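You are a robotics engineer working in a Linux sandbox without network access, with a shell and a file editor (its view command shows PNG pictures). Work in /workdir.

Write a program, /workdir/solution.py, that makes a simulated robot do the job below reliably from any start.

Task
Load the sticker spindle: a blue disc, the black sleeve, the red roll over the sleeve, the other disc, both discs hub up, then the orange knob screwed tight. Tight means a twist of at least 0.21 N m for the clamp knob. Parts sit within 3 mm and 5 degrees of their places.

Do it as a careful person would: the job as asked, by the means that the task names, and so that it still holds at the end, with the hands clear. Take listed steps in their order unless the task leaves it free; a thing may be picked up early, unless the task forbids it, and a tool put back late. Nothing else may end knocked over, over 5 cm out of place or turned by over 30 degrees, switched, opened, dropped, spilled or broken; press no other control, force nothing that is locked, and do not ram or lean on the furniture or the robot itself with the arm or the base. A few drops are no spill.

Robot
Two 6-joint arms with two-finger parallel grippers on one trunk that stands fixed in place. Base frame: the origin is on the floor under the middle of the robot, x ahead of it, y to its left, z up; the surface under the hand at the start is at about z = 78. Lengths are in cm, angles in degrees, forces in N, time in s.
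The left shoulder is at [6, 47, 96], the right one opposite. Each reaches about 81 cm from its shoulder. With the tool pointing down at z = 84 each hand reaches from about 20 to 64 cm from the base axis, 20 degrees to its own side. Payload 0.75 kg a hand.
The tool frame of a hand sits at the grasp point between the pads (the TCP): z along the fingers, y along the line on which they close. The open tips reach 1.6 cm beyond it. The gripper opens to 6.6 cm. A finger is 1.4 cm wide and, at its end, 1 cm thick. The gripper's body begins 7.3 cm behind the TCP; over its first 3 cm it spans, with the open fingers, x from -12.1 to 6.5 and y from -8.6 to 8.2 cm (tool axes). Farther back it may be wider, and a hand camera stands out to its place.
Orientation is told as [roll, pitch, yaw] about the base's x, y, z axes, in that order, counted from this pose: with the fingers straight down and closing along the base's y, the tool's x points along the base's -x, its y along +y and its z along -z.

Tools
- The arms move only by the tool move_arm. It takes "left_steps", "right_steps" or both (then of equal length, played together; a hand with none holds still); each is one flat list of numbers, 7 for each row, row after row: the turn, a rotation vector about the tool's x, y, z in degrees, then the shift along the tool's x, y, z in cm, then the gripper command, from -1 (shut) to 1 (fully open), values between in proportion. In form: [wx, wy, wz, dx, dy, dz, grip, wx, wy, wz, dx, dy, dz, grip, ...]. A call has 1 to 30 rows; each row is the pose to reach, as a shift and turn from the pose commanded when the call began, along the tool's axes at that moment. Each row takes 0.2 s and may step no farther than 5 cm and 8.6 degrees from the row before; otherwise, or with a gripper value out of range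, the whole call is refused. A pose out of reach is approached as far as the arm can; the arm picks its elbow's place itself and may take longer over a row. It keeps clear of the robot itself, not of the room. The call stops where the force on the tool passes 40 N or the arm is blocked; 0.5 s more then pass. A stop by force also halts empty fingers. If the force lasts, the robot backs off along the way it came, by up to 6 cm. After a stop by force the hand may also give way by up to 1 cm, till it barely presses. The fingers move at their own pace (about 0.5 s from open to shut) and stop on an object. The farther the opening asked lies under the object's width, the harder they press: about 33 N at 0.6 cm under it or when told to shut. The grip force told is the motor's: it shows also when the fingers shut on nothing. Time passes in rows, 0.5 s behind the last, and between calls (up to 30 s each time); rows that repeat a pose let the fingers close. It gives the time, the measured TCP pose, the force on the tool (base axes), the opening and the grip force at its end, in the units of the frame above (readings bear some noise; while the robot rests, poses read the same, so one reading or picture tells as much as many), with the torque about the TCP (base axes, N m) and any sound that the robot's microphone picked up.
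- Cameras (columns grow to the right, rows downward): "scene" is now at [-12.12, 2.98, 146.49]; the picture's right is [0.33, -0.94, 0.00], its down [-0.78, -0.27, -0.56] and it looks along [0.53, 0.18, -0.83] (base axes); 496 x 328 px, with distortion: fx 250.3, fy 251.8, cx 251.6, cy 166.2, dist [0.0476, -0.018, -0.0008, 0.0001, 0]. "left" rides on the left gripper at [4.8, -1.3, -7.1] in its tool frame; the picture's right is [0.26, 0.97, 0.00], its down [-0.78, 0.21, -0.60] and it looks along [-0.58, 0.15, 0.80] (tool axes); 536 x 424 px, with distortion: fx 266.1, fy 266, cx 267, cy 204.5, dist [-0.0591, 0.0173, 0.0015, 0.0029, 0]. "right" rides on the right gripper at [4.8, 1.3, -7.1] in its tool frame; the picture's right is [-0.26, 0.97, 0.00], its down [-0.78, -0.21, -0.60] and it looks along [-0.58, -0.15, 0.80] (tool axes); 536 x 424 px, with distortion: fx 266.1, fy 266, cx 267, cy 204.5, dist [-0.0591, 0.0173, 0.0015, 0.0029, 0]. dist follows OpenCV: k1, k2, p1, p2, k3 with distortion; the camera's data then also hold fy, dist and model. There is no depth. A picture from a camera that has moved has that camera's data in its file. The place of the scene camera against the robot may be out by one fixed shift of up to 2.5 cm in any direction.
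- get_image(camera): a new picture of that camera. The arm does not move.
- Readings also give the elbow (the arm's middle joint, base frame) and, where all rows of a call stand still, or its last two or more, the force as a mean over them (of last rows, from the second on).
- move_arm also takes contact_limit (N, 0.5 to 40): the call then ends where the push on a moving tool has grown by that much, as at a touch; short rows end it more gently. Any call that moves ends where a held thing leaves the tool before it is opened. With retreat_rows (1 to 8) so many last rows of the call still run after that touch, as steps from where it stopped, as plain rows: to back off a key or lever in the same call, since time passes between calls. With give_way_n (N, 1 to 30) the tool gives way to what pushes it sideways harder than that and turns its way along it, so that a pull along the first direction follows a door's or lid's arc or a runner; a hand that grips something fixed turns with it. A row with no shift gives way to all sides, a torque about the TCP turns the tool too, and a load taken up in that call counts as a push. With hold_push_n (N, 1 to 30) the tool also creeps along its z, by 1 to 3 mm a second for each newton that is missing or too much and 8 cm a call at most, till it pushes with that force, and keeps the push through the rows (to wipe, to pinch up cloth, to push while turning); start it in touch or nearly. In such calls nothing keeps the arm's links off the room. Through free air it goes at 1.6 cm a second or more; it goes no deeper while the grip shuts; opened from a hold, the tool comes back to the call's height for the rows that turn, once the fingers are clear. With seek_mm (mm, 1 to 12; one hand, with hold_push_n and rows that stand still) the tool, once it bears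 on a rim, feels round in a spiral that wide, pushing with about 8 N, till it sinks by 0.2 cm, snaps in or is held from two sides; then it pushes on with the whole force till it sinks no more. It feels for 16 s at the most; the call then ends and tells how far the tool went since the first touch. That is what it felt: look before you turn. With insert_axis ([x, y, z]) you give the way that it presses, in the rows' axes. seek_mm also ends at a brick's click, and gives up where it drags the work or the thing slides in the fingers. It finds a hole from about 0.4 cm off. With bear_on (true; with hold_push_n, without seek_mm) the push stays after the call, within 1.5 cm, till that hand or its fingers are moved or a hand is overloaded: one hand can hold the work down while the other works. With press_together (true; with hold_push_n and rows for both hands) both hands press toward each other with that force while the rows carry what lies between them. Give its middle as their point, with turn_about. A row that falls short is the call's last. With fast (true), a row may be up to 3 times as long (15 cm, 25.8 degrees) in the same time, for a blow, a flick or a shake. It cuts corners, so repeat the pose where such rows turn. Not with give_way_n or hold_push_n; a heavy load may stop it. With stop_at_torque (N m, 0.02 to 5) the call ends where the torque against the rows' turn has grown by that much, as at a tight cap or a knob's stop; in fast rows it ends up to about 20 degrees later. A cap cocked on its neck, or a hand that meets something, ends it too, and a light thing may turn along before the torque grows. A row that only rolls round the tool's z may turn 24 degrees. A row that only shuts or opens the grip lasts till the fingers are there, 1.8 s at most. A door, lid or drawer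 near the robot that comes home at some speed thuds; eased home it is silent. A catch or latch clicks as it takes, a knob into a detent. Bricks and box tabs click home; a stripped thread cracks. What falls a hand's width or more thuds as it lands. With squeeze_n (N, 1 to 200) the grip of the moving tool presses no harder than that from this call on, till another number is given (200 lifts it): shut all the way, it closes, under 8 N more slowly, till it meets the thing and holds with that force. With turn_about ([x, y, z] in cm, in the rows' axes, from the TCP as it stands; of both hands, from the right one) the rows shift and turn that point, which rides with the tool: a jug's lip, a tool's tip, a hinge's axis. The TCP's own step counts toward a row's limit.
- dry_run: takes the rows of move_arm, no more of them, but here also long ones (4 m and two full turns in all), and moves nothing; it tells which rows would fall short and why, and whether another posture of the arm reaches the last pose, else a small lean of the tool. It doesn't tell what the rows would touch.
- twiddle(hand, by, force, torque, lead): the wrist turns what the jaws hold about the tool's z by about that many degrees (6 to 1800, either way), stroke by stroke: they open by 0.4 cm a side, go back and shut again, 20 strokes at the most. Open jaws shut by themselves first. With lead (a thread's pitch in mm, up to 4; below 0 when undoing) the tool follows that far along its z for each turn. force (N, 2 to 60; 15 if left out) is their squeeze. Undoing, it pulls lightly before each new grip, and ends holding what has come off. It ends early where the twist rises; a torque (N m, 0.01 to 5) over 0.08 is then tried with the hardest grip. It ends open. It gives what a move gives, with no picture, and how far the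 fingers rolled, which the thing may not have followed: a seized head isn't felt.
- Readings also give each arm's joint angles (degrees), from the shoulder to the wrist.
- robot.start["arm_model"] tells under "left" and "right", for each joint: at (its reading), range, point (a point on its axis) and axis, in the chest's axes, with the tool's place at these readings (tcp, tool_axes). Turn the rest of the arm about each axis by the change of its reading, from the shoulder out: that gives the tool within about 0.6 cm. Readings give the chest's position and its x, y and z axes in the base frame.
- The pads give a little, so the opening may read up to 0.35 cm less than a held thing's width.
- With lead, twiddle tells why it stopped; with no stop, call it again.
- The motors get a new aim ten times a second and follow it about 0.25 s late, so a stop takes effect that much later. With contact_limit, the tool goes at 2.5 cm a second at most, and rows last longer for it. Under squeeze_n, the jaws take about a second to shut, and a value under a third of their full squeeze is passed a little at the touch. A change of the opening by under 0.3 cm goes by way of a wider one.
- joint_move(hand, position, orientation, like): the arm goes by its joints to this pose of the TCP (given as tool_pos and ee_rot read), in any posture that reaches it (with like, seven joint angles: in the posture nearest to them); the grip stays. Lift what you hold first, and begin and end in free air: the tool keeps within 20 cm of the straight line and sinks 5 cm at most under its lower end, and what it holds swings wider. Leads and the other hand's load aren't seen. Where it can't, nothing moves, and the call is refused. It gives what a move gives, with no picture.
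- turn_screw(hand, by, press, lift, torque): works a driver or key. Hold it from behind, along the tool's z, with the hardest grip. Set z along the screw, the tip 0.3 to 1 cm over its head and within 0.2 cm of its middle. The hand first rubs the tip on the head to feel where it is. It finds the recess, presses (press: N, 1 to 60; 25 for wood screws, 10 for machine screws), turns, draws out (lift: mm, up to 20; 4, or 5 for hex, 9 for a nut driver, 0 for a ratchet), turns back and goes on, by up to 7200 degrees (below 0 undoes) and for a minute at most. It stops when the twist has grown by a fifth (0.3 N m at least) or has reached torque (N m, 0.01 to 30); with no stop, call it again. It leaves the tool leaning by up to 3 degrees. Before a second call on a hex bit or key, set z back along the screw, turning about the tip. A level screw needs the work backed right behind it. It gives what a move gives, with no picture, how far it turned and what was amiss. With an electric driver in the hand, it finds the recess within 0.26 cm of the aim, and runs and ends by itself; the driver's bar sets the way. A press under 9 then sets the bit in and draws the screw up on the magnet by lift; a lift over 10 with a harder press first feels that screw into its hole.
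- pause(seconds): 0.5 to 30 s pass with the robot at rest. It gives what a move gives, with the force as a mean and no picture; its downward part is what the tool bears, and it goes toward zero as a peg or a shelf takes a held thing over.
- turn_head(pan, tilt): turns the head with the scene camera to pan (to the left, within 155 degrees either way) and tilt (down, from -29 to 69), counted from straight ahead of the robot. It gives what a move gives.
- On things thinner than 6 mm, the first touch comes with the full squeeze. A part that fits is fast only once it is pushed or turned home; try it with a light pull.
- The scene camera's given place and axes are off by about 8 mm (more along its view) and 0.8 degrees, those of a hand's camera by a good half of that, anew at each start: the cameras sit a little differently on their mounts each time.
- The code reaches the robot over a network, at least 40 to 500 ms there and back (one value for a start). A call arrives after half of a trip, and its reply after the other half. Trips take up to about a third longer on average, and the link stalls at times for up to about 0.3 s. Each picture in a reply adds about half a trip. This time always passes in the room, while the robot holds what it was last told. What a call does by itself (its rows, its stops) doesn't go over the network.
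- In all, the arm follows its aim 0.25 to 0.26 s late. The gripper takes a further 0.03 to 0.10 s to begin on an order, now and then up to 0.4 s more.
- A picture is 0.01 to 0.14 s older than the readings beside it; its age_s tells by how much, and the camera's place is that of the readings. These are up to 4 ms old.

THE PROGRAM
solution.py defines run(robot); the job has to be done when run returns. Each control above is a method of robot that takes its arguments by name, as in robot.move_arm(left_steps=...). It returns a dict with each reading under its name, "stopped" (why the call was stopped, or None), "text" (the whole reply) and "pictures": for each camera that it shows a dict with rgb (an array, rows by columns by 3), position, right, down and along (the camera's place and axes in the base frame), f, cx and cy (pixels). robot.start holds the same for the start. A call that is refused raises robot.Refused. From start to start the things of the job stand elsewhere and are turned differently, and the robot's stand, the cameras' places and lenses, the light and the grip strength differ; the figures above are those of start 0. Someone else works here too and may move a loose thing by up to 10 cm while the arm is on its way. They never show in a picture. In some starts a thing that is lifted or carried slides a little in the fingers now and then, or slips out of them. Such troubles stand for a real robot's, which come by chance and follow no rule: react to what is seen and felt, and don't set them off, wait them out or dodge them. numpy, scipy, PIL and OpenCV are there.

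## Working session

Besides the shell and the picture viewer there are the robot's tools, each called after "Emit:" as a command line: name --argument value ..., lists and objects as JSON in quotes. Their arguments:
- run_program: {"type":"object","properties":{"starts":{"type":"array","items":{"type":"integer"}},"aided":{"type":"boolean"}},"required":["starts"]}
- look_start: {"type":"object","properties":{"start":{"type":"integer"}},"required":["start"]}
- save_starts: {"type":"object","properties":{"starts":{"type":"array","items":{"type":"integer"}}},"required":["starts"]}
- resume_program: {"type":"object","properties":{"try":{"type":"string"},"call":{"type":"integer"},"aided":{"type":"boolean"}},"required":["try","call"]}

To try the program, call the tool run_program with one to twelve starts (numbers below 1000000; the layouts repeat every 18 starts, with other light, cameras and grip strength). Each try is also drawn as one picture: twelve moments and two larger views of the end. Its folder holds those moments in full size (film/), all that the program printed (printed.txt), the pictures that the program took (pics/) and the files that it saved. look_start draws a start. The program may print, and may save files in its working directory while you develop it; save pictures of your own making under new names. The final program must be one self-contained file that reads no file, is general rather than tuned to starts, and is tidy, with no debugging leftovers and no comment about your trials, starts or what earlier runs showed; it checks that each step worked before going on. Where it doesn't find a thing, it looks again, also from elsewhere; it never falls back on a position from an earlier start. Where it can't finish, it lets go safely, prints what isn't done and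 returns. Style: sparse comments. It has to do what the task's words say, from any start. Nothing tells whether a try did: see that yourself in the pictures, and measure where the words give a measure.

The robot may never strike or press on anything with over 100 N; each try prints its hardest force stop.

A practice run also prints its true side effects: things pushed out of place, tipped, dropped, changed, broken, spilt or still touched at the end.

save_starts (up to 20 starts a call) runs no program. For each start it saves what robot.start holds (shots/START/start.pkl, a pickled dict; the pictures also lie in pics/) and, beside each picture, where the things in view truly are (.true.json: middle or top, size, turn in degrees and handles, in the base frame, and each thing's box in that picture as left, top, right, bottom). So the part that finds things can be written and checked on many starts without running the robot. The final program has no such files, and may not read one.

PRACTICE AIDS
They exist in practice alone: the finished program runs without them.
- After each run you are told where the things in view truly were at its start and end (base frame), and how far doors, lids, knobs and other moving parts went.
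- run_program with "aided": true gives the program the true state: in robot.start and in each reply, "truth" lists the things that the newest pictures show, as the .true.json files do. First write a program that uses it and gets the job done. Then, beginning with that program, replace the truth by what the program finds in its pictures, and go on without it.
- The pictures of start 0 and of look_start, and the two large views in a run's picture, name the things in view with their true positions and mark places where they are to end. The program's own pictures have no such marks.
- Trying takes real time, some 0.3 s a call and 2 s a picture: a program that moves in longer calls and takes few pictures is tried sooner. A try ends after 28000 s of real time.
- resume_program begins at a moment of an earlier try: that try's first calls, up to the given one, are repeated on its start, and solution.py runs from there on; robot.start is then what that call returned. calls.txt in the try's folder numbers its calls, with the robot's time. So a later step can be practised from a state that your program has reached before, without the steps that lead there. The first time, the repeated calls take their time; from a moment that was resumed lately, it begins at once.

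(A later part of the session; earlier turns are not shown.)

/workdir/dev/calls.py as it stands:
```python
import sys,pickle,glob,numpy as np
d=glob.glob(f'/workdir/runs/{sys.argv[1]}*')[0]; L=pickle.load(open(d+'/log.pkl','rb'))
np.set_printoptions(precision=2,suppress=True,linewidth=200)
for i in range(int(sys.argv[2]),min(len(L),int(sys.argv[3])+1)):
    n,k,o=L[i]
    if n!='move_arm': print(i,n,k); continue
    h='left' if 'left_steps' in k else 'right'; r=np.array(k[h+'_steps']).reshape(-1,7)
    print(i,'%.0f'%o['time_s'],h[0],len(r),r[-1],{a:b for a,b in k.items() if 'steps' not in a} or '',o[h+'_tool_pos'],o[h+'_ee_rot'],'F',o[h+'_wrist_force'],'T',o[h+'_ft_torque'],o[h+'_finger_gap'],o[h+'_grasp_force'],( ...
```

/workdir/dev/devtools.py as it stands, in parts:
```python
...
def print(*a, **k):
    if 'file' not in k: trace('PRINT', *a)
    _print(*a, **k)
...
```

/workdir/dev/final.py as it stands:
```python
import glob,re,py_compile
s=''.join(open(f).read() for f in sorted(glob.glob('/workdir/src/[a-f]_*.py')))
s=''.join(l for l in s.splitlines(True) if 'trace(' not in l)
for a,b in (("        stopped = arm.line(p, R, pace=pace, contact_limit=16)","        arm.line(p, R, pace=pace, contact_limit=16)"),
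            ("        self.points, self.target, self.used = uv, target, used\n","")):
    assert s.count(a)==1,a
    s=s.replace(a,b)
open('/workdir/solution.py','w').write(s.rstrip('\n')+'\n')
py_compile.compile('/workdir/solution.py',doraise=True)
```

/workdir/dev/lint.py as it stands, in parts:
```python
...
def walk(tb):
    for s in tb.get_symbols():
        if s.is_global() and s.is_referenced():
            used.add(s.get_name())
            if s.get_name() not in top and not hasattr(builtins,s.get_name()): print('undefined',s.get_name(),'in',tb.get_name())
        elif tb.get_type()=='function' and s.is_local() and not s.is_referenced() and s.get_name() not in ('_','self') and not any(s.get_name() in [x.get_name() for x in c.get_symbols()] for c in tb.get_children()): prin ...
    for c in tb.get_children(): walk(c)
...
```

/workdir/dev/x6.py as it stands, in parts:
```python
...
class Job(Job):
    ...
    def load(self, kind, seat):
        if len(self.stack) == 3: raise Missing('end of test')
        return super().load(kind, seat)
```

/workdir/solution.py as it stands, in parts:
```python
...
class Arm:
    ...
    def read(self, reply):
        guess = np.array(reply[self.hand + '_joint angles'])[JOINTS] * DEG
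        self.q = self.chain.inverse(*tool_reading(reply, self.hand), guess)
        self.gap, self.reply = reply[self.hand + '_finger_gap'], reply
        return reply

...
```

```bash
cd /workdir; python dev/calls.py 026_start6 29 34 | cut -c1-200; python - <<'EOF'
import pickle,glob,numpy as np
out=[]
for d in sorted(glob.glob('/workdir/runs/02[456]_*')):
    L=pickle.load(open(d+'/log.pkl','rb'))
    for n,k,o in L:
        if n=='move_arm' and k.get('squeeze_n')==200:
            h='left' if 'left_steps' in k else 'right'
            if 2.1<o[h+'_finger_gap']<2.4 and o[h+'_tool_pos'][2]<81.6: out.append(o[h+'_wrist_force'][2])
print(len(out),np.sort(out)[::-1][:14], np.median(out))
EOF
```

```text
29 62 l 2 [-0.3  -0.07  0.02  0.23  0.03  0.98  0.33]  [30.69, 25.2, 81.62] [1.8, -1.4, -47.7] F [1.3, -1.3, 2.8] T [0.08, 0.15, 0.01] 4.39 0.0  
30 64 l 4 [ 0.38  0.01 -0.26  0.02 -0.21  1.37  0.33] {'contact_limit': 15} [30.56, 25.24, 80.23] [1.6, -1.0, -47.5] F [0.9, -1.4, 3.6] T [0.18, 0.12, -0.05] 4.39 0.0  
31 65 l 2 [-0.01 -0.38  0.56 -0.13 -0.04  0.29  0.33]  [30.61, 25.12, 79.93] [1.6, -1.6, -47.6] F [1.8, -1.2, 3.3] T [0.1, 0.14, 0.05] 4.39 0.1  
32 get_image {'camera': 'left'}
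33 66 l 2 [ 0.  0.  0.  0.  0.  0. -1.] {'squeeze_n': 200} [30.59, 25.13, 79.94] [1.6, -1.6, -47.8] F [-1.8, 2.2, 1.1] T [-0.04, -0.21, 0.02] 2.23 32.9 stopped in row 1 (left hand): the force on the t
34 68 l 4 [-0.37 -1.22 -0.26 -0.6   0.27 -4.82 -1.  ]  [30.56, 25.23, 83.83] [1.8, -1.1, -47.4] F [-0.3, 0.3, -5.4] T [-0.16, -0.07, -0.01] 2.23 33.5  
73 [9.9 9.6 9.1 9.  8.8 8.2 6.8 6.  5.9 5.6 5.4 5.3 5.  4.5] 0.4
```

```bash
cd /workdir; python dev/final.py; python dev/lint.py solution.py | grep -v 'unused local'; grep -n -E '#|print\(|open\(|pickle|trace' solution.py | cut -c1-150; python - <<'EOF'
import ast
t=ast.parse(open('/workdir/solution.py').read())
for f in ast.walk(t):
    if isinstance(f,ast.FunctionDef):
        st={n.id for n in ast.walk(f) if isinstance(n,ast.Name) and isinstance(n.ctx,ast.Store)}|{a.arg for a in f.args.args}
        ld={n.id for n in ast.walk(f) if isinstance(n,ast.Name) and isinstance(n.ctx,ast.Load)}
        u=st-ld-{'_','self'}
        if u: print(f.name,u)
EOF
cp solution.py dev/final_1.py
```

```text
unused top {'run'}
unused attrs set()
unknown self attrs set()
long lines []
132:# ---------------------------------------------------------------- pictures
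140:# solid: cylinders as (radius, bottom, top)
141:# edges: (style, radius, height, 1 at an upper end or -1 at a lower, the contrast that drops across it)
333:# ---------------------------------------------------------------- fitting outlines
529:# ---------------------------------------------------------------- calibration
586:# ---------------------------------------------------------------- arms
783:# ---------------------------------------------------------------- the table and the things on it
785:# heights above a part's foot: where the fingers pinch it, and how low their tips may go
964:# ---------------------------------------------------------------- moving about and seeing
966:# each part in its order, with the height of its seat above the table
1257:# ---------------------------------------------------------------- the job
1259:# leans of the fingers against a part's axis, for a part that stands and for one that is toppled
1263:# twists in N m: one that is safely tight, and the one that is aimed for
1611:                print('Trying again:', trouble)
1624:                print('The hand is not yet clear:', trouble)
1632:        print('Stopped:', trouble)
1635:        print('The spindle is loaded and the knob is tight.')
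1638:        print('Not done:', ', '.join(undone + ['the knob is not tight']))
```

Emit:
run_program --starts '[101,102,103,104,105,106,107,108,109,110,111,112]'

```text
start 101: the program ran to its end; ended at 417 s after 252 calls; force stops 0; side effects: none; picture: runs/027_start101/film.png
truly, at the start (base frame, cm): guide disc middle [36.5, 16.4, 78.9], turned 154.0 degrees; core sleeve middle [51.2, 11.4, 80.2], turned 165.0 degrees; sticker roll middle [44.5, -8.3, 80.8], turned 27.0 degrees; guide disc middle [43.1, 30.2, 78.9], turned -163.0 degrees; clamp knob middle [36.7, -9.8, 78.9], turned -151.0 degrees; parcel scale tare button middle [57.6, -15.0, 84.4], slid to -0.0 (shut 0.0, open 0.2)
truly, at the end (base frame, cm): guide disc middle [42.2, 2.4, 80.3], turned 153.0 degrees; sticker roll middle [42.3, 2.5, 82.6], turned 43.0 degrees; guide disc middle [42.2, 2.5, 86.5], turned -180.0 degrees; clamp knob middle [42.2, 2.5, 88.3], turned 141.0 degrees
truly, parts that move: parcel scale tare button slides from 0 (shut) to 2 (open) mm: -0 at the start, -0 to -0 on the way, -0 at the end; mode dial turns from -40 (shut) to 40 (open) degrees: -40 at the start, -40 to -40 on the way, -40 at the end; feed key slides from 0 (shut) to 3 (open) mm: -0 at the start, -0 to -0 on the way, -0 at the end; undo key slides from 0 (shut) to 3 (open) mm: -0 at the start, -0 to -0 on the way, -0 at the end
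The spindle is loaded and the knob is tight.

start 102: the program ran to its end; ended at 407 s after 250 calls; force stops 0; side effects: none; picture: runs/027_start102/film.png
truly, at the start (base frame, cm): guide disc middle [38.8, 20.9, 78.9], turned -160.0 degrees; core sleeve middle [32.8, 2.7, 80.2], turned -179.0 degrees; sticker roll middle [38.3, 9.0, 80.8], turned -6.0 degrees; guide disc middle [50.5, 13.0, 78.9], turned -1.0 degrees; clamp knob middle [46.2, -22.5, 78.9], turned -42.0 degrees; parcel scale tare button middle [57.6, -20.0, 84.4], slid to -0.0 (shut 0.0, open 0.2); parcel scale middle [69.5, -14.0, 97.0], turned -90.0 degrees
truly, at the end (base frame, cm): guide disc middle [42.2, -2.5, 86.5], turned -174.0 degrees; sticker roll middle [42.1, -2.4, 82.6], turned -18.0 degrees; guide disc middle [42.2, -2.4, 80.3], turned -33.0 degrees; clamp knob middle [42.2, -2.5, 88.3], turned -108.0 degrees; parcel scale tare button middle [57.6, -20.0, 84.4], slid to -0.0 (shut 0.0, open 0.2)
truly, parts that move: parcel scale tare button slides from 0 (shut) to 2 (open) mm: -0 at the start, -0 to -0 on the way, -0 at the end; mode dial turns from -40 (shut) to 40 (open) degrees: -40 at the start, -40 to -40 on the way, -40 at the end; undo key slides from 0 (shut) to 3 (open) mm: -0 at the start, -0 to -0 on the way, -0 at the end; feed key slides from 0 (shut) to 3 (open) mm: -0 at the start, -0 to -0 on the way, -0 at the end; print key slides from 0 (shut) to 3 (open) mm: -0 at the start, -0 to -0 on the way, -0 at the end
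The spindle is loaded and the knob is tight.

start 103: the program ran to its end; ended at 395 s after 276 calls; force stops 0; side effects: none; picture: runs/027_start103/film.png
truly, at the start (base frame, cm): guide disc middle [34.3, 21.5, 78.9], turned -132.0 degrees; core sleeve middle [30.7, 12.1, 80.2], turned 87.0 degrees; sticker roll middle [34.3, -9.8, 80.8], turned -117.0 degrees; guide disc middle [47.4, 16.7, 78.9], turned 21.0 degrees; clamp knob middle [27.3, -5.5, 78.9], turned -99.0 degrees; parcel scale tare button middle [52.6, -15.0, 84.4], slid to -0.0 (shut 0.0, open 0.2); parcel scale middle [64.5, -9.0, 97.0], turned -90.0 degrees; rubber stamp middle [61.0, -36.0, 90.9], turned -80.0 degrees
truly, at the end (base frame, cm): guide disc middle [37.2, 2.5, 86.5], turned -164.0 degrees; sticker roll middle [37.2, 2.6, 82.6], turned -80.0 degrees; guide disc middle [37.2, 2.4, 80.3], turned -9.0 degrees; clamp knob middle [37.2, 2.5, 88.3], turned -93.0 degrees; parcel scale tare button middle [52.6, -15.0, 84.4], slid to -0.0 (shut 0.0, open 0.2); rubber stamp middle [61.0, -36.0, 90.9], turned -80.0 degrees
truly, parts that move: parcel scale tare button slides from 0 (shut) to 2 (open) mm: -0 at the start, -0 to -0 on the way, -0 at the end; feed key slides from 0 (shut) to 3 (open) mm: -0 at the start, -0 to -0 on the way, -0 at the end; mode dial turns from -40 (shut) to 40 (open) degrees: -40 at the start, -40 to -40 on the way, -40 at the end; undo key slides from 0 (shut) to 3 (open) mm: -0 at the start, -0 to -0 on the way, -0 at the end; print key slides from 0 (shut) to 3 (open) mm: -0 at the start, -0 to -0 on the way, -0 at the end
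Trying again: the right arm was stopped on its way up
Trying again: the right arm was stopped on its way up
The spindle is loaded and the knob is tight.

start 104: the program ran to its end; ended at 366 s after 234 calls; force stops 0; side effects: none; picture: runs/027_start104/film.png
truly, at the start (base frame, cm): guide disc middle [46.2, 22.7, 78.9], turned 69.0 degrees; core sleeve middle [37.1, 22.9, 80.2], turned 141.0 degrees; sticker roll middle [53.3, -4.8, 80.8], turned 79.0 degrees; guide disc middle [56.1, 35.3, 78.9], turned -164.0 degrees; clamp knob middle [56.1, 21.6, 78.9], turned 145.0 degrees; parcel scale tare button middle [62.6, -5.0, 84.4], slid to -0.0 (shut 0.0, open 0.2)
truly, at the end (base frame, cm): guide disc middle [47.3, 12.5, 80.3], turned 55.0 degrees; sticker roll middle [47.3, 12.5, 82.6], turned 70.0 degrees; guide disc middle [47.2, 12.5, 86.5], turned 165.0 degrees; clamp knob middle [47.2, 12.5, 88.3], turned 69.0 degrees
truly, parts that move: parcel scale tare button slides from 0 (shut) to 2 (open) mm: -0 at the start, -0 to -0 on the way, -0 at the end; undo key slides from 0 (shut) to 3 (open) mm: -0 at the start, -0 to -0 on the way, -0 at the end; mode dial turns from -40 (shut) to 40 (open) degrees: -40 at the start, -40 to -40 on the way, -40 at the end; print key slides from 0 (shut) to 3 (open) mm: -0 at the start, -0 to -0 on the way, -0 at the end; terminal power switch turns from -12 (shut) to 12 (open) degrees: 12 at the start, 12 to 12 on the way, 12 at the end; feed key slides from 0 (shut) to 3 (open) mm: -0 at the start, -0 to -0 on the way, -0 at the end
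The spindle is loaded and the knob is tight.

start 105: the program ran to its end; ended at 397 s after 266 calls; force stops 0; side effects: none; picture: runs/027_start105/film.png
truly, at the start (base frame, cm): guide disc middle [43.1, 27.8, 78.9], turned -95.0 degrees; core sleeve middle [38.2, -13.3, 80.2], turned 68.0 degrees; sticker roll middle [47.9, -11.5, 80.8], turned -105.0 degrees; guide disc middle [46.3, 16.3, 78.9], turned -103.0 degrees; clamp knob middle [37.5, -18.8, 78.9], turned 159.0 degrees; parcel scale tare button middle [57.6, -15.0, 84.4], slid to -0.0 (shut 0.0, open 0.2); parcel scale middle [69.5, -9.0, 97.0], turned -90.0 degrees; rubber stamp middle [66.0, -36.0, 90.9], turned -80.0 degrees
truly, at the end (base frame, cm): guide disc middle [42.2, 2.4, 86.5], turned -111.0 degrees; sticker roll middle [42.2, 2.7, 82.6], turned -91.0 degrees; guide disc middle [42.2, 2.6, 80.3], turned -103.0 degrees; clamp knob middle [42.2, 2.5, 88.3], turned 152.0 degrees
truly, parts that move: parcel scale tare button slides from 0 (shut) to 2 (open) mm: -0 at the start, -0 to -0 on the way, -0 at the end
The spindle is loaded and the knob is tight.

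start 106: the program ran to its end; ended at 416 s after 241 calls; force stops 0; side effects: none; picture: runs/027_start106/film.png
truly, at the start (base frame, cm): guide disc middle [32.7, 8.3, 78.9], turned -170.0 degrees; core sleeve middle [28.1, -21.1, 80.2], turned -46.0 degrees; sticker roll middle [38.2, -19.1, 80.8], turned 179.0 degrees; guide disc middle [34.0, 25.0, 78.9], turned -129.0 degrees; clamp knob middle [43.8, -7.8, 78.9], turned -67.0 degrees; parcel scale tare button middle [52.6, -20.0, 84.4], slid to -0.0 (shut 0.0, open 0.2); parcel scale middle [64.5, -14.0, 97.0], turned -90.0 degrees
truly, at the end (base frame, cm): guide disc middle [37.3, -2.5, 80.3], turned -170.0 degrees; sticker roll middle [37.3, -2.4, 82.6], turned -166.0 degrees; guide disc middle [37.2, -2.5, 86.5], turned -145.0 degrees; clamp knob middle [37.2, -2.5, 88.3], turned 129.0 degrees; parcel scale tare button middle [52.6, -20.0, 84.4], slid to -0.0 (shut 0.0, open 0.2); rubber stamp middle [61.0, -41.0, 90.9], turned -80.0 degrees
truly, parts that move: parcel scale tare button slides from 0 (shut) to 2 (open) mm: -0 at the start, -0 to -0 on the way, -0 at the end; feed key slides from 0 (shut) to 3 (open) mm: -0 at the start, -0 to -0 on the way, -0 at the end
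The spindle is loaded and the knob is tight.

start 107: the program ran to its end; ended at 396 s after 223 calls; force stops 0; side effects: none; picture: runs/027_start107/film.png
truly, at the start (base frame, cm): guide disc middle [30.4, 36.0, 78.9], turned 39.0 degrees; core sleeve middle [36.7, -5.6, 80.2], turned 167.0 degrees; sticker roll middle [43.5, 1.7, 80.8], turned 45.0 degrees; guide disc middle [43.2, 33.1, 78.9], turned -14.0 degrees; clamp knob middle [32.2, 3.1, 78.9], turned -10.0 degrees; parcel scale tare button middle [52.6, -5.0, 84.4], slid to -0.0 (shut 0.0, open 0.2); parcel scale middle [64.5, 1.0, 97.0], turned -90.0 degrees
truly, at the end (base frame, cm): guide disc middle [37.3, 12.5, 86.5], turned 24.0 degrees; sticker roll middle [37.3, 12.4, 82.6], turned 44.0 degrees; guide disc middle [37.3, 12.5, 80.3], turned -44.0 degrees; clamp knob middle [37.2, 12.5, 88.3], turned -110.0 degrees
truly, parts that move: parcel scale tare button slides from 0 (shut) to 2 (open) mm: -0 at the start, -0 to -0 on the way, -0 at the end; mode dial turns from -40 (shut) to 40 (open) degrees: -40 at the start, -40 to -40 on the way, -40 at the end; undo key slides from 0 (shut) to 3 (open) mm: -0 at the start, -0 to -0 on the way, -0 at the end; print key slides from 0 (shut) to 3 (open) mm: -0 at the start, -0 to -0 on the way, -0 at the end; feed key slides from 0 (shut) to 3 (open) mm: -0 at the start, -0 to -0 on the way, -0 at the end
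The spindle is loaded and the knob is tight.

start 108: the program ran to its end; ended at 423 s after 242 calls; force stops 0; side effects: none; picture: runs/027_start108/film.png
truly, at the start (base frame, cm): guide disc middle [40.4, 24.9, 78.9], turned -178.0 degrees; core sleeve middle [47.8, -9.0, 80.2], turned 129.0 degrees; sticker roll middle [36.0, -14.3, 80.8], turned 6.0 degrees; guide disc middle [38.1, 13.0, 78.9], turned -90.0 degrees; clamp knob middle [32.7, 2.1, 78.9], turned 160.0 degrees; parcel scale tare button middle [57.6, -15.0, 84.4], slid to -0.0 (shut 0.0, open 0.2)
truly, at the end (base frame, cm): guide disc middle [42.2, 2.5, 86.5], turned 168.0 degrees; sticker roll middle [42.1, 2.4, 82.6], turned 20.0 degrees; guide disc middle [42.2, 2.5, 80.3], turned -91.0 degrees; clamp knob middle [42.2, 2.5, 88.3], turned 105.0 degrees
truly, parts that move: parcel scale tare button slides from 0 (shut) to 2 (open) mm: -0 at the start, -0 to -0 on the way, -0 at the end
The spindle is loaded and the knob is tight.

start 109: the program ran to its end; ended at 368 s after 257 calls; force stops 0; side effects: none; picture: runs/027_start109/film.png
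truly, at the start (base frame, cm): guide disc middle [38.3, 13.4, 78.9], turned 74.0 degrees; core sleeve middle [32.6, -15.4, 80.2], turned -51.0 degrees; sticker roll middle [47.1, -24.4, 80.8], turned -126.0 degrees; guide disc middle [51.5, 8.5, 78.9], turned -95.0 degrees; clamp knob middle [34.3, -10.1, 78.9], turned 71.0 degrees; parcel scale tare button middle [57.6, -25.0, 84.4], slid to -0.0 (shut 0.0, open 0.2)
truly, at the end (base frame, cm): guide disc middle [42.2, -7.5, 86.5], turned 74.0 degrees; sticker roll middle [42.2, -7.4, 82.6], turned -117.0 degrees; guide disc middle [42.2, -7.5, 80.3], turned -106.0 degrees; clamp knob middle [42.2, -7.5, 88.3], turned 1.0 degrees; parcel scale tare button middle [57.6, -25.0, 84.4], slid to -0.0 (shut 0.0, open 0.2)
truly, parts that move: parcel scale tare button slides from 0 (shut) to 2 (open) mm: -0 at the start, -0 to -0 on the way, -0 at the end; mode dial turns from -40 (shut) to 40 (open) degrees: -40 at the start, -40 to -40 on the way, -40 at the end; undo key slides from 0 (shut) to 3 (open) mm: -0 at the start, -0 to -0 on the way, -0 at the end; feed key slides from 0 (shut) to 3 (open) mm: -0 at the start, -0 to -0 on the way, -0 at the end; print key slides from 0 (shut) to 3 (open) mm: -0 at the start, -0 to -0 on the way, -0 at the end; printer lid turns from 0 (shut) to 105 (open) degrees: -0 at the start, -0 to -0 on the way, -0 at the end; terminal power switch turns from -12 (shut) to 12 (open) degrees: 12 at the start, 12 to 12 on the way, 12 at the end
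The spindle is loaded and the knob is tight.

start 110: the program ran to its end; ended at 380 s after 239 calls; force stops 0; side effects: none; picture: runs/027_start110/film.png
truly, at the start (base frame, cm): guide disc middle [37.2, 18.2, 78.9], turned 151.0 degrees; core sleeve middle [52.5, 16.6, 80.2], turned 74.0 degrees; sticker roll middle [42.9, -6.5, 80.8], turned 164.0 degrees; guide disc middle [54.5, 26.9, 78.9], turned -105.0 degrees; clamp knob middle [39.3, 3.4, 78.9], turned -65.0 degrees; parcel scale tare button middle [62.6, -10.0, 84.4], slid to -0.0 (shut 0.0, open 0.2)
truly, at the end (base frame, cm): guide disc middle [47.3, 7.5, 80.3], turned 151.0 degrees; sticker roll middle [47.2, 7.5, 82.6], turned -179.0 degrees; guide disc middle [47.3, 7.5, 86.5], turned -135.0 degrees; clamp knob middle [47.2, 7.5, 88.3], turned -141.0 degrees
truly, parts that move: parcel scale tare button slides from 0 (shut) to 2 (open) mm: -0 at the start, -0 to -0 on the way, -0 at the end; feed key slides from 0 (shut) to 3 (open) mm: -0 at the start, -0 to -0 on the way, -0 at the end; mode dial turns from -40 (shut) to 40 (open) degrees: -40 at the start, -40 to -40 on the way, -40 at the end; undo key slides from 0 (shut) to 3 (open) mm: -0 at the start, -0 to -0 on the way, -0 at the end; print key slides from 0 (shut) to 3 (open) mm: -0 at the start, -0 to -0 on the way, -0 at the end
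The spindle is loaded and the knob is tight.

start 111: the program ran to its end; ended at 367 s after 245 calls; force stops 0; side effects: none; picture: runs/027_start111/film.png
truly, at the start (base frame, cm): guide disc middle [34.1, 11.9, 78.9], turned -85.0 degrees; core sleeve middle [51.3, 7.3, 80.2], turned 89.0 degrees; sticker roll middle [35.0, -16.0, 80.8], turned -152.0 degrees; guide disc middle [46.5, 15.8, 78.9], turned -167.0 degrees; clamp knob middle [27.0, -6.6, 78.9], turned 104.0 degrees; parcel scale tare button middle [52.6, -20.0, 84.4], slid to -0.0 (shut 0.0, open 0.2); parcel scale middle [64.5, -14.0, 97.0], turned -90.0 degrees
truly, at the end (base frame, cm): guide disc middle [37.2, -2.5, 80.3], turned -104.0 degrees; sticker roll middle [37.3, -2.5, 82.6], turned -137.0 degrees; guide disc middle [37.3, -2.5, 86.5], turned 163.0 degrees; clamp knob middle [37.2, -2.5, 88.3], turned 24.0 degrees; parcel scale tare button middle [52.6, -20.0, 84.4], slid to -0.0 (shut 0.0, open 0.2)
truly, parts that move: parcel scale tare button slides from 0 (shut) to 2 (open) mm: -0 at the start, -0 to -0 on the way, -0 at the end; feed key slides from 0 (shut) to 3 (open) mm: -0 at the start, -0 to -0 on the way, -0 at the end; mode dial turns from -40 (shut) to 40 (open) degrees: -40 at the start, -40 to -40 on the way, -40 at the end; undo key slides from 0 (shut) to 3 (open) mm: -0 at the start, -0 to -0 on the way, -0 at the end; printer lid turns from 0 (shut) to 105 (open) degrees: -0 at the start, -0 to -0 on the way, -0 at the end; print key slides from 0 (shut) to 3 (open) mm: -0 at the start, -0 to -0 on the way, -0 at the end
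The spindle is loaded and the knob is tight.

start 112: the program ran to its end; ended at 368 s after 234 calls; force stops 0; side effects: none; picture: runs/027_start112/film.png
truly, at the start (base frame, cm): guide disc middle [39.8, 24.5, 78.9], turned -92.0 degrees; core sleeve middle [37.1, -13.0, 80.2], turned -135.0 degrees; sticker roll middle [28.3, -16.2, 80.8], turned -28.0 degrees; guide disc middle [40.1, 12.5, 78.9], turned 107.0 degrees; clamp knob middle [48.6, 4.7, 78.9], turned 121.0 degrees; parcel scale tare button middle [52.6, -20.0, 84.4], slid to -0.0 (shut 0.0, open 0.2); parcel scale middle [64.5, -14.0, 97.0], turned -90.0 degrees
truly, at the end (base frame, cm): guide disc middle [37.2, -2.5, 86.5], turned -122.0 degrees; sticker roll middle [37.2, -2.5, 82.6], turned -28.0 degrees; guide disc middle [37.2, -2.5, 80.3], turned 93.0 degrees; clamp knob middle [37.2, -2.5, 88.3], turned 98.0 degrees; parcel scale tare button middle [52.6, -20.0, 84.4], slid to -0.0 (shut 0.0, open 0.2); rubber stamp middle [61.0, -41.0, 90.9], turned -80.0 degrees
truly, parts that move: parcel scale tare button slides from 0 (shut) to 2 (open) mm: -0 at the start, -0 to -0 on the way, -0 at the end; undo key slides from 0 (shut) to 3 (open) mm: -0 at the start, -0 to -0 on the way, -0 at the end; print key slides from 0 (shut) to 3 (open) mm: -0 at the start, -0 to -0 on the way, -0 at the end; mode dial turns from -40 (shut) to 40 (open) degrees: -40 at the start, -40 to -40 on the way, -40 at the end
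The spindle is loaded and the knob is tight.
```

```bash
cd /workdir && cmp solution.py dev/final_1.py && echo same && ls runs | tail -15 && cat runs/027_start103/printed.txt && ls runs/027_start103 runs/027_start103/film && ls runs/027_start103/pics | wc -l
```

```text
same
026_start6
026_start7
026_start8
027_start101
027_start102
027_start103
027_start104
027_start105
027_start106
027_start107
027_start108
027_start109
027_start110
027_start111
027_start112
Trying again: the right arm was stopped on its way up
Trying again: the right arm was stopped on its way up
The spindle is loaded and the knob is tight.
runs/027_start103:
calls.txt
film
film.png
pics
printed.txt
solution.py

runs/027_start103/film:
00_0s.png
01_21s.png
02_47s.png
03_64s.png
04_87s.png
05_111s.png
06_139s.png
07_174s.png
08_220s.png
09_261s.png
10_326s.png
11_395s.png
160
```

View /workdir/runs/027_start103/film.png

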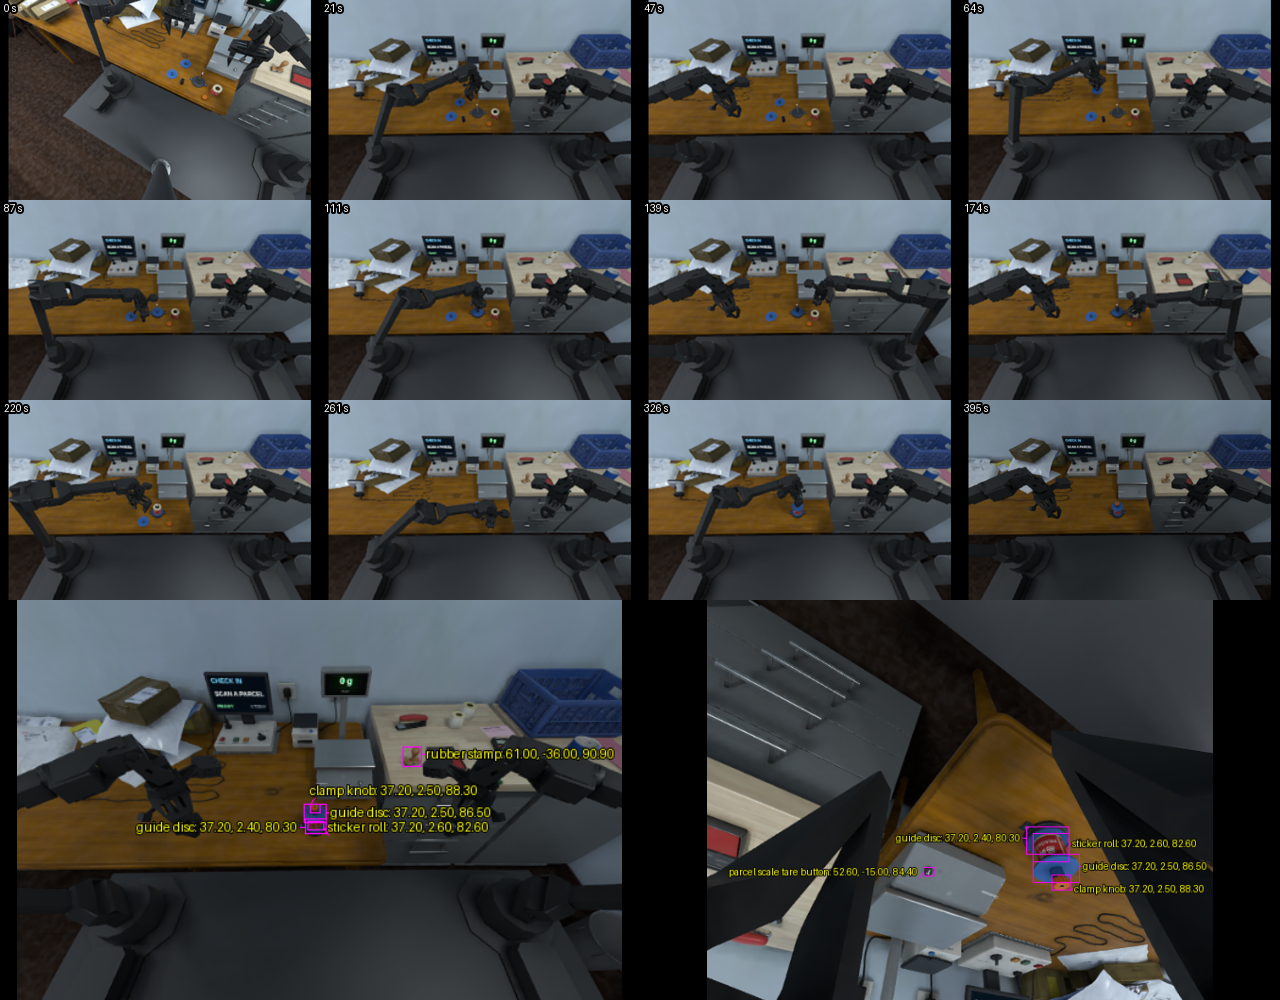

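```bash
cd /workdir && wc -l runs/027_start103/calls.txt && head -c 1500 runs/027_start103/calls.txt; echo ...; grep -n -i -E "stop|left the|leaves|slip|thud" runs/027_start103/calls.txt | cut -c1-250 | head -20; cat dev/calls.py | head -40; ls runs/027_start103/pics | tr '\n' ' '
```

```text
276 runs/027_start103/calls.txt
1 2.9 s move_arm
2 5.7 s move_arm
3 7.1 s turn_head
4 7.2 s get_image
5 11.1 s move_arm
6 11.2 s get_image
7 14.7 s move_arm
8 14.8 s get_image
9 20.5 s move_arm
10 20.6 s get_image
11 24.1 s move_arm
12 24.2 s get_image
13 28.0 s move_arm
14 31.2 s move_arm
15 31.3 s get_image
16 34.5 s move_arm
17 34.6 s get_image
18 39.7 s move_arm
19 39.8 s get_image
20 43.0 s move_arm
21 43.1 s get_image
22 47.1 s move_arm
23 50.7 s move_arm
24 50.8 s get_image
25 53.9 s move_arm
26 54.0 s get_image
27 55.2 s move_arm
28 56.9 s move_arm
29 57.9 s move_arm
30 58.9 s move_arm
31 59.2 s get_image
32 60.5 s move_arm
33 61.9 s move_arm
34 62.0 s get_image
35 64.3 s move_arm
36 64.5 s get_image
37 66.8 s move_arm
38 66.9 s get_image
39 68.2 s move_arm
40 68.3 s get_image
41 70.2 s move_arm
42 70.4 s get_image
43 74.5 s move_arm
44 74.6 s get_image
45 76.0 s move_arm
46 76.1 s get_image
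47 77.4 s move_arm
48 79.8 s move_arm
49 81.0 s move_arm
50 82.2 s move_arm
51 82.4 s get_image
52 84.4 s move_arm
53 84.5 s get_image
54 87.2 s move_arm
55 87.3 s get_image
56 88.5 s move_arm
57 90.7 s move_arm
58 91.8 s move_arm
59 92.8 s move_arm
60 92.9 s get_image
61 94.2 s move_arm
62 95.6 s move_arm
63 95.7 s get_image
64 97.8 s move_arm
65 97.9 s get_image
66 100.1 s move_arm
67 100.2 s get_image
68 101.3 s move_arm
69 102.3 s move_arm
70 103.3 s move_arm
71 103.4 s get_image
72 106.2 s move_arm
73 107.4 s move_arm
74 107.5 s get_image
75 110.9 s move_arm
76 111.0 s get_image
77 112.2 s move_arm
78 112.3...
import sys,pickle,glob,numpy as np
d=glob.glob(f'/workdir/runs/{sys.argv[1]}*')[0]; L=pickle.load(open(d+'/log.pkl','rb'))
np.set_printoptions(precision=2,suppress=True,linewidth=200)
for i in range(int(sys.argv[2]),min(len(L),int(sys.argv[3])+1)):
    n,k,o=L[i]
    if n!='move_arm': print(i,n,k); continue
    h='left' if 'left_steps' in k else 'right'; r=np.array(k[h+'_steps']).reshape(-1,7)
    print(i,'%.0f'%o['time_s'],h[0],len(r),r[-1],{a:b for a,b in k.items() if 'steps' not in a} or '',o[h+'_tool_pos'],o[h+'_ee_rot'],'F',o[h+'_wrist_force'],'T',o[h+'_ft_torque'],o[h+'_finger_gap'],o[h+'_grasp_force'],(o['stopped'] or '')[:60],[v for kk,v in o.items() if 'sound' in kk] or '')
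000_left.json 000_left.png 000_right.json 000_right.png 000_scene.json 000_scene.png 005_scene.json 005_scene.png 007_left.json 007_left.png 010_left.json 010_left.png 013_left.json 013_left.png 015_left.json 015_left.png 019_right.json 019_right.png 022_right.json 022_right.png 025_right.json 025_right.png 027_right.json 027_right.png 031_left.json 031_left.png 034_left.json 034_left.png 040_left.json 040_left.png 043_left.json 043_left.png 046_left.json 046_left.png 048_left.json 048_left.png 050_left.json 050_left.png 053_left.json 053_left.png 055_left.json 055_left.png 058_left.json 058_left.png 064_left.json 064_left.png 066_left.json 066_left.png 069_left.json 069_left.png 075_left.json 075_left.png 078_left.json 078_left.png 081_left.json 081_left.png 083_left.json 083_left.png 088_left.json 088_left.png 091_left.json 091_left.png 094_left.json 094_left.png 096_left.json 096_left.png 102_left.json 102_left.png 106_right.json 106_right.png 108_right.json 108_right.png 113_right.json 113_right.png 116_right.json 116_right.png 123_right.json 123_right.png 125_right.json 125_right.png 128_right.json 128_right.png 134_right.json 134_right.png 144_right.json 144_right.png 146_right.json 146_right.png 148_right.json 148_right.png 152_right.json 152_right.png 155_right.json 155_right.png 157_right.json 157_right.png 160_right.json 160_right.png 163_right.json 163_right.png 165_right.json 165_right.png 168_right.json 168_right.png 171_right.json 171_right.png 174_right.json 174_right.png 176_right.json 176_right.png 180_right.json 180_right.png 184_left.json 184_left.png 186_left.json 186_left.png 190_left.json 190_left.png 193_left.json 193_left.png 195_left.json 195_left.png 198_left.json 198_left.png 201_left.json 201_left.png 203_left.json 203_left.png 206_left.json 206_left.png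 209_left.json 209_left.png 211_left.json 211_left.png 213_left.json 213_left.png 215_left.json 215_left.png 221_left.json 221_left.png 223_left.json 223_left.png 225_left.json 225_left.png 230_left.json 230_left.png 234_left.json 234_left.png 236_left.json 236_left.png 238_left.json 238_left.png 241_left.json 241_left.png 243_left.json 243_left.png 249_left.json 249_left.png 314_left.json 314_left.png 
```

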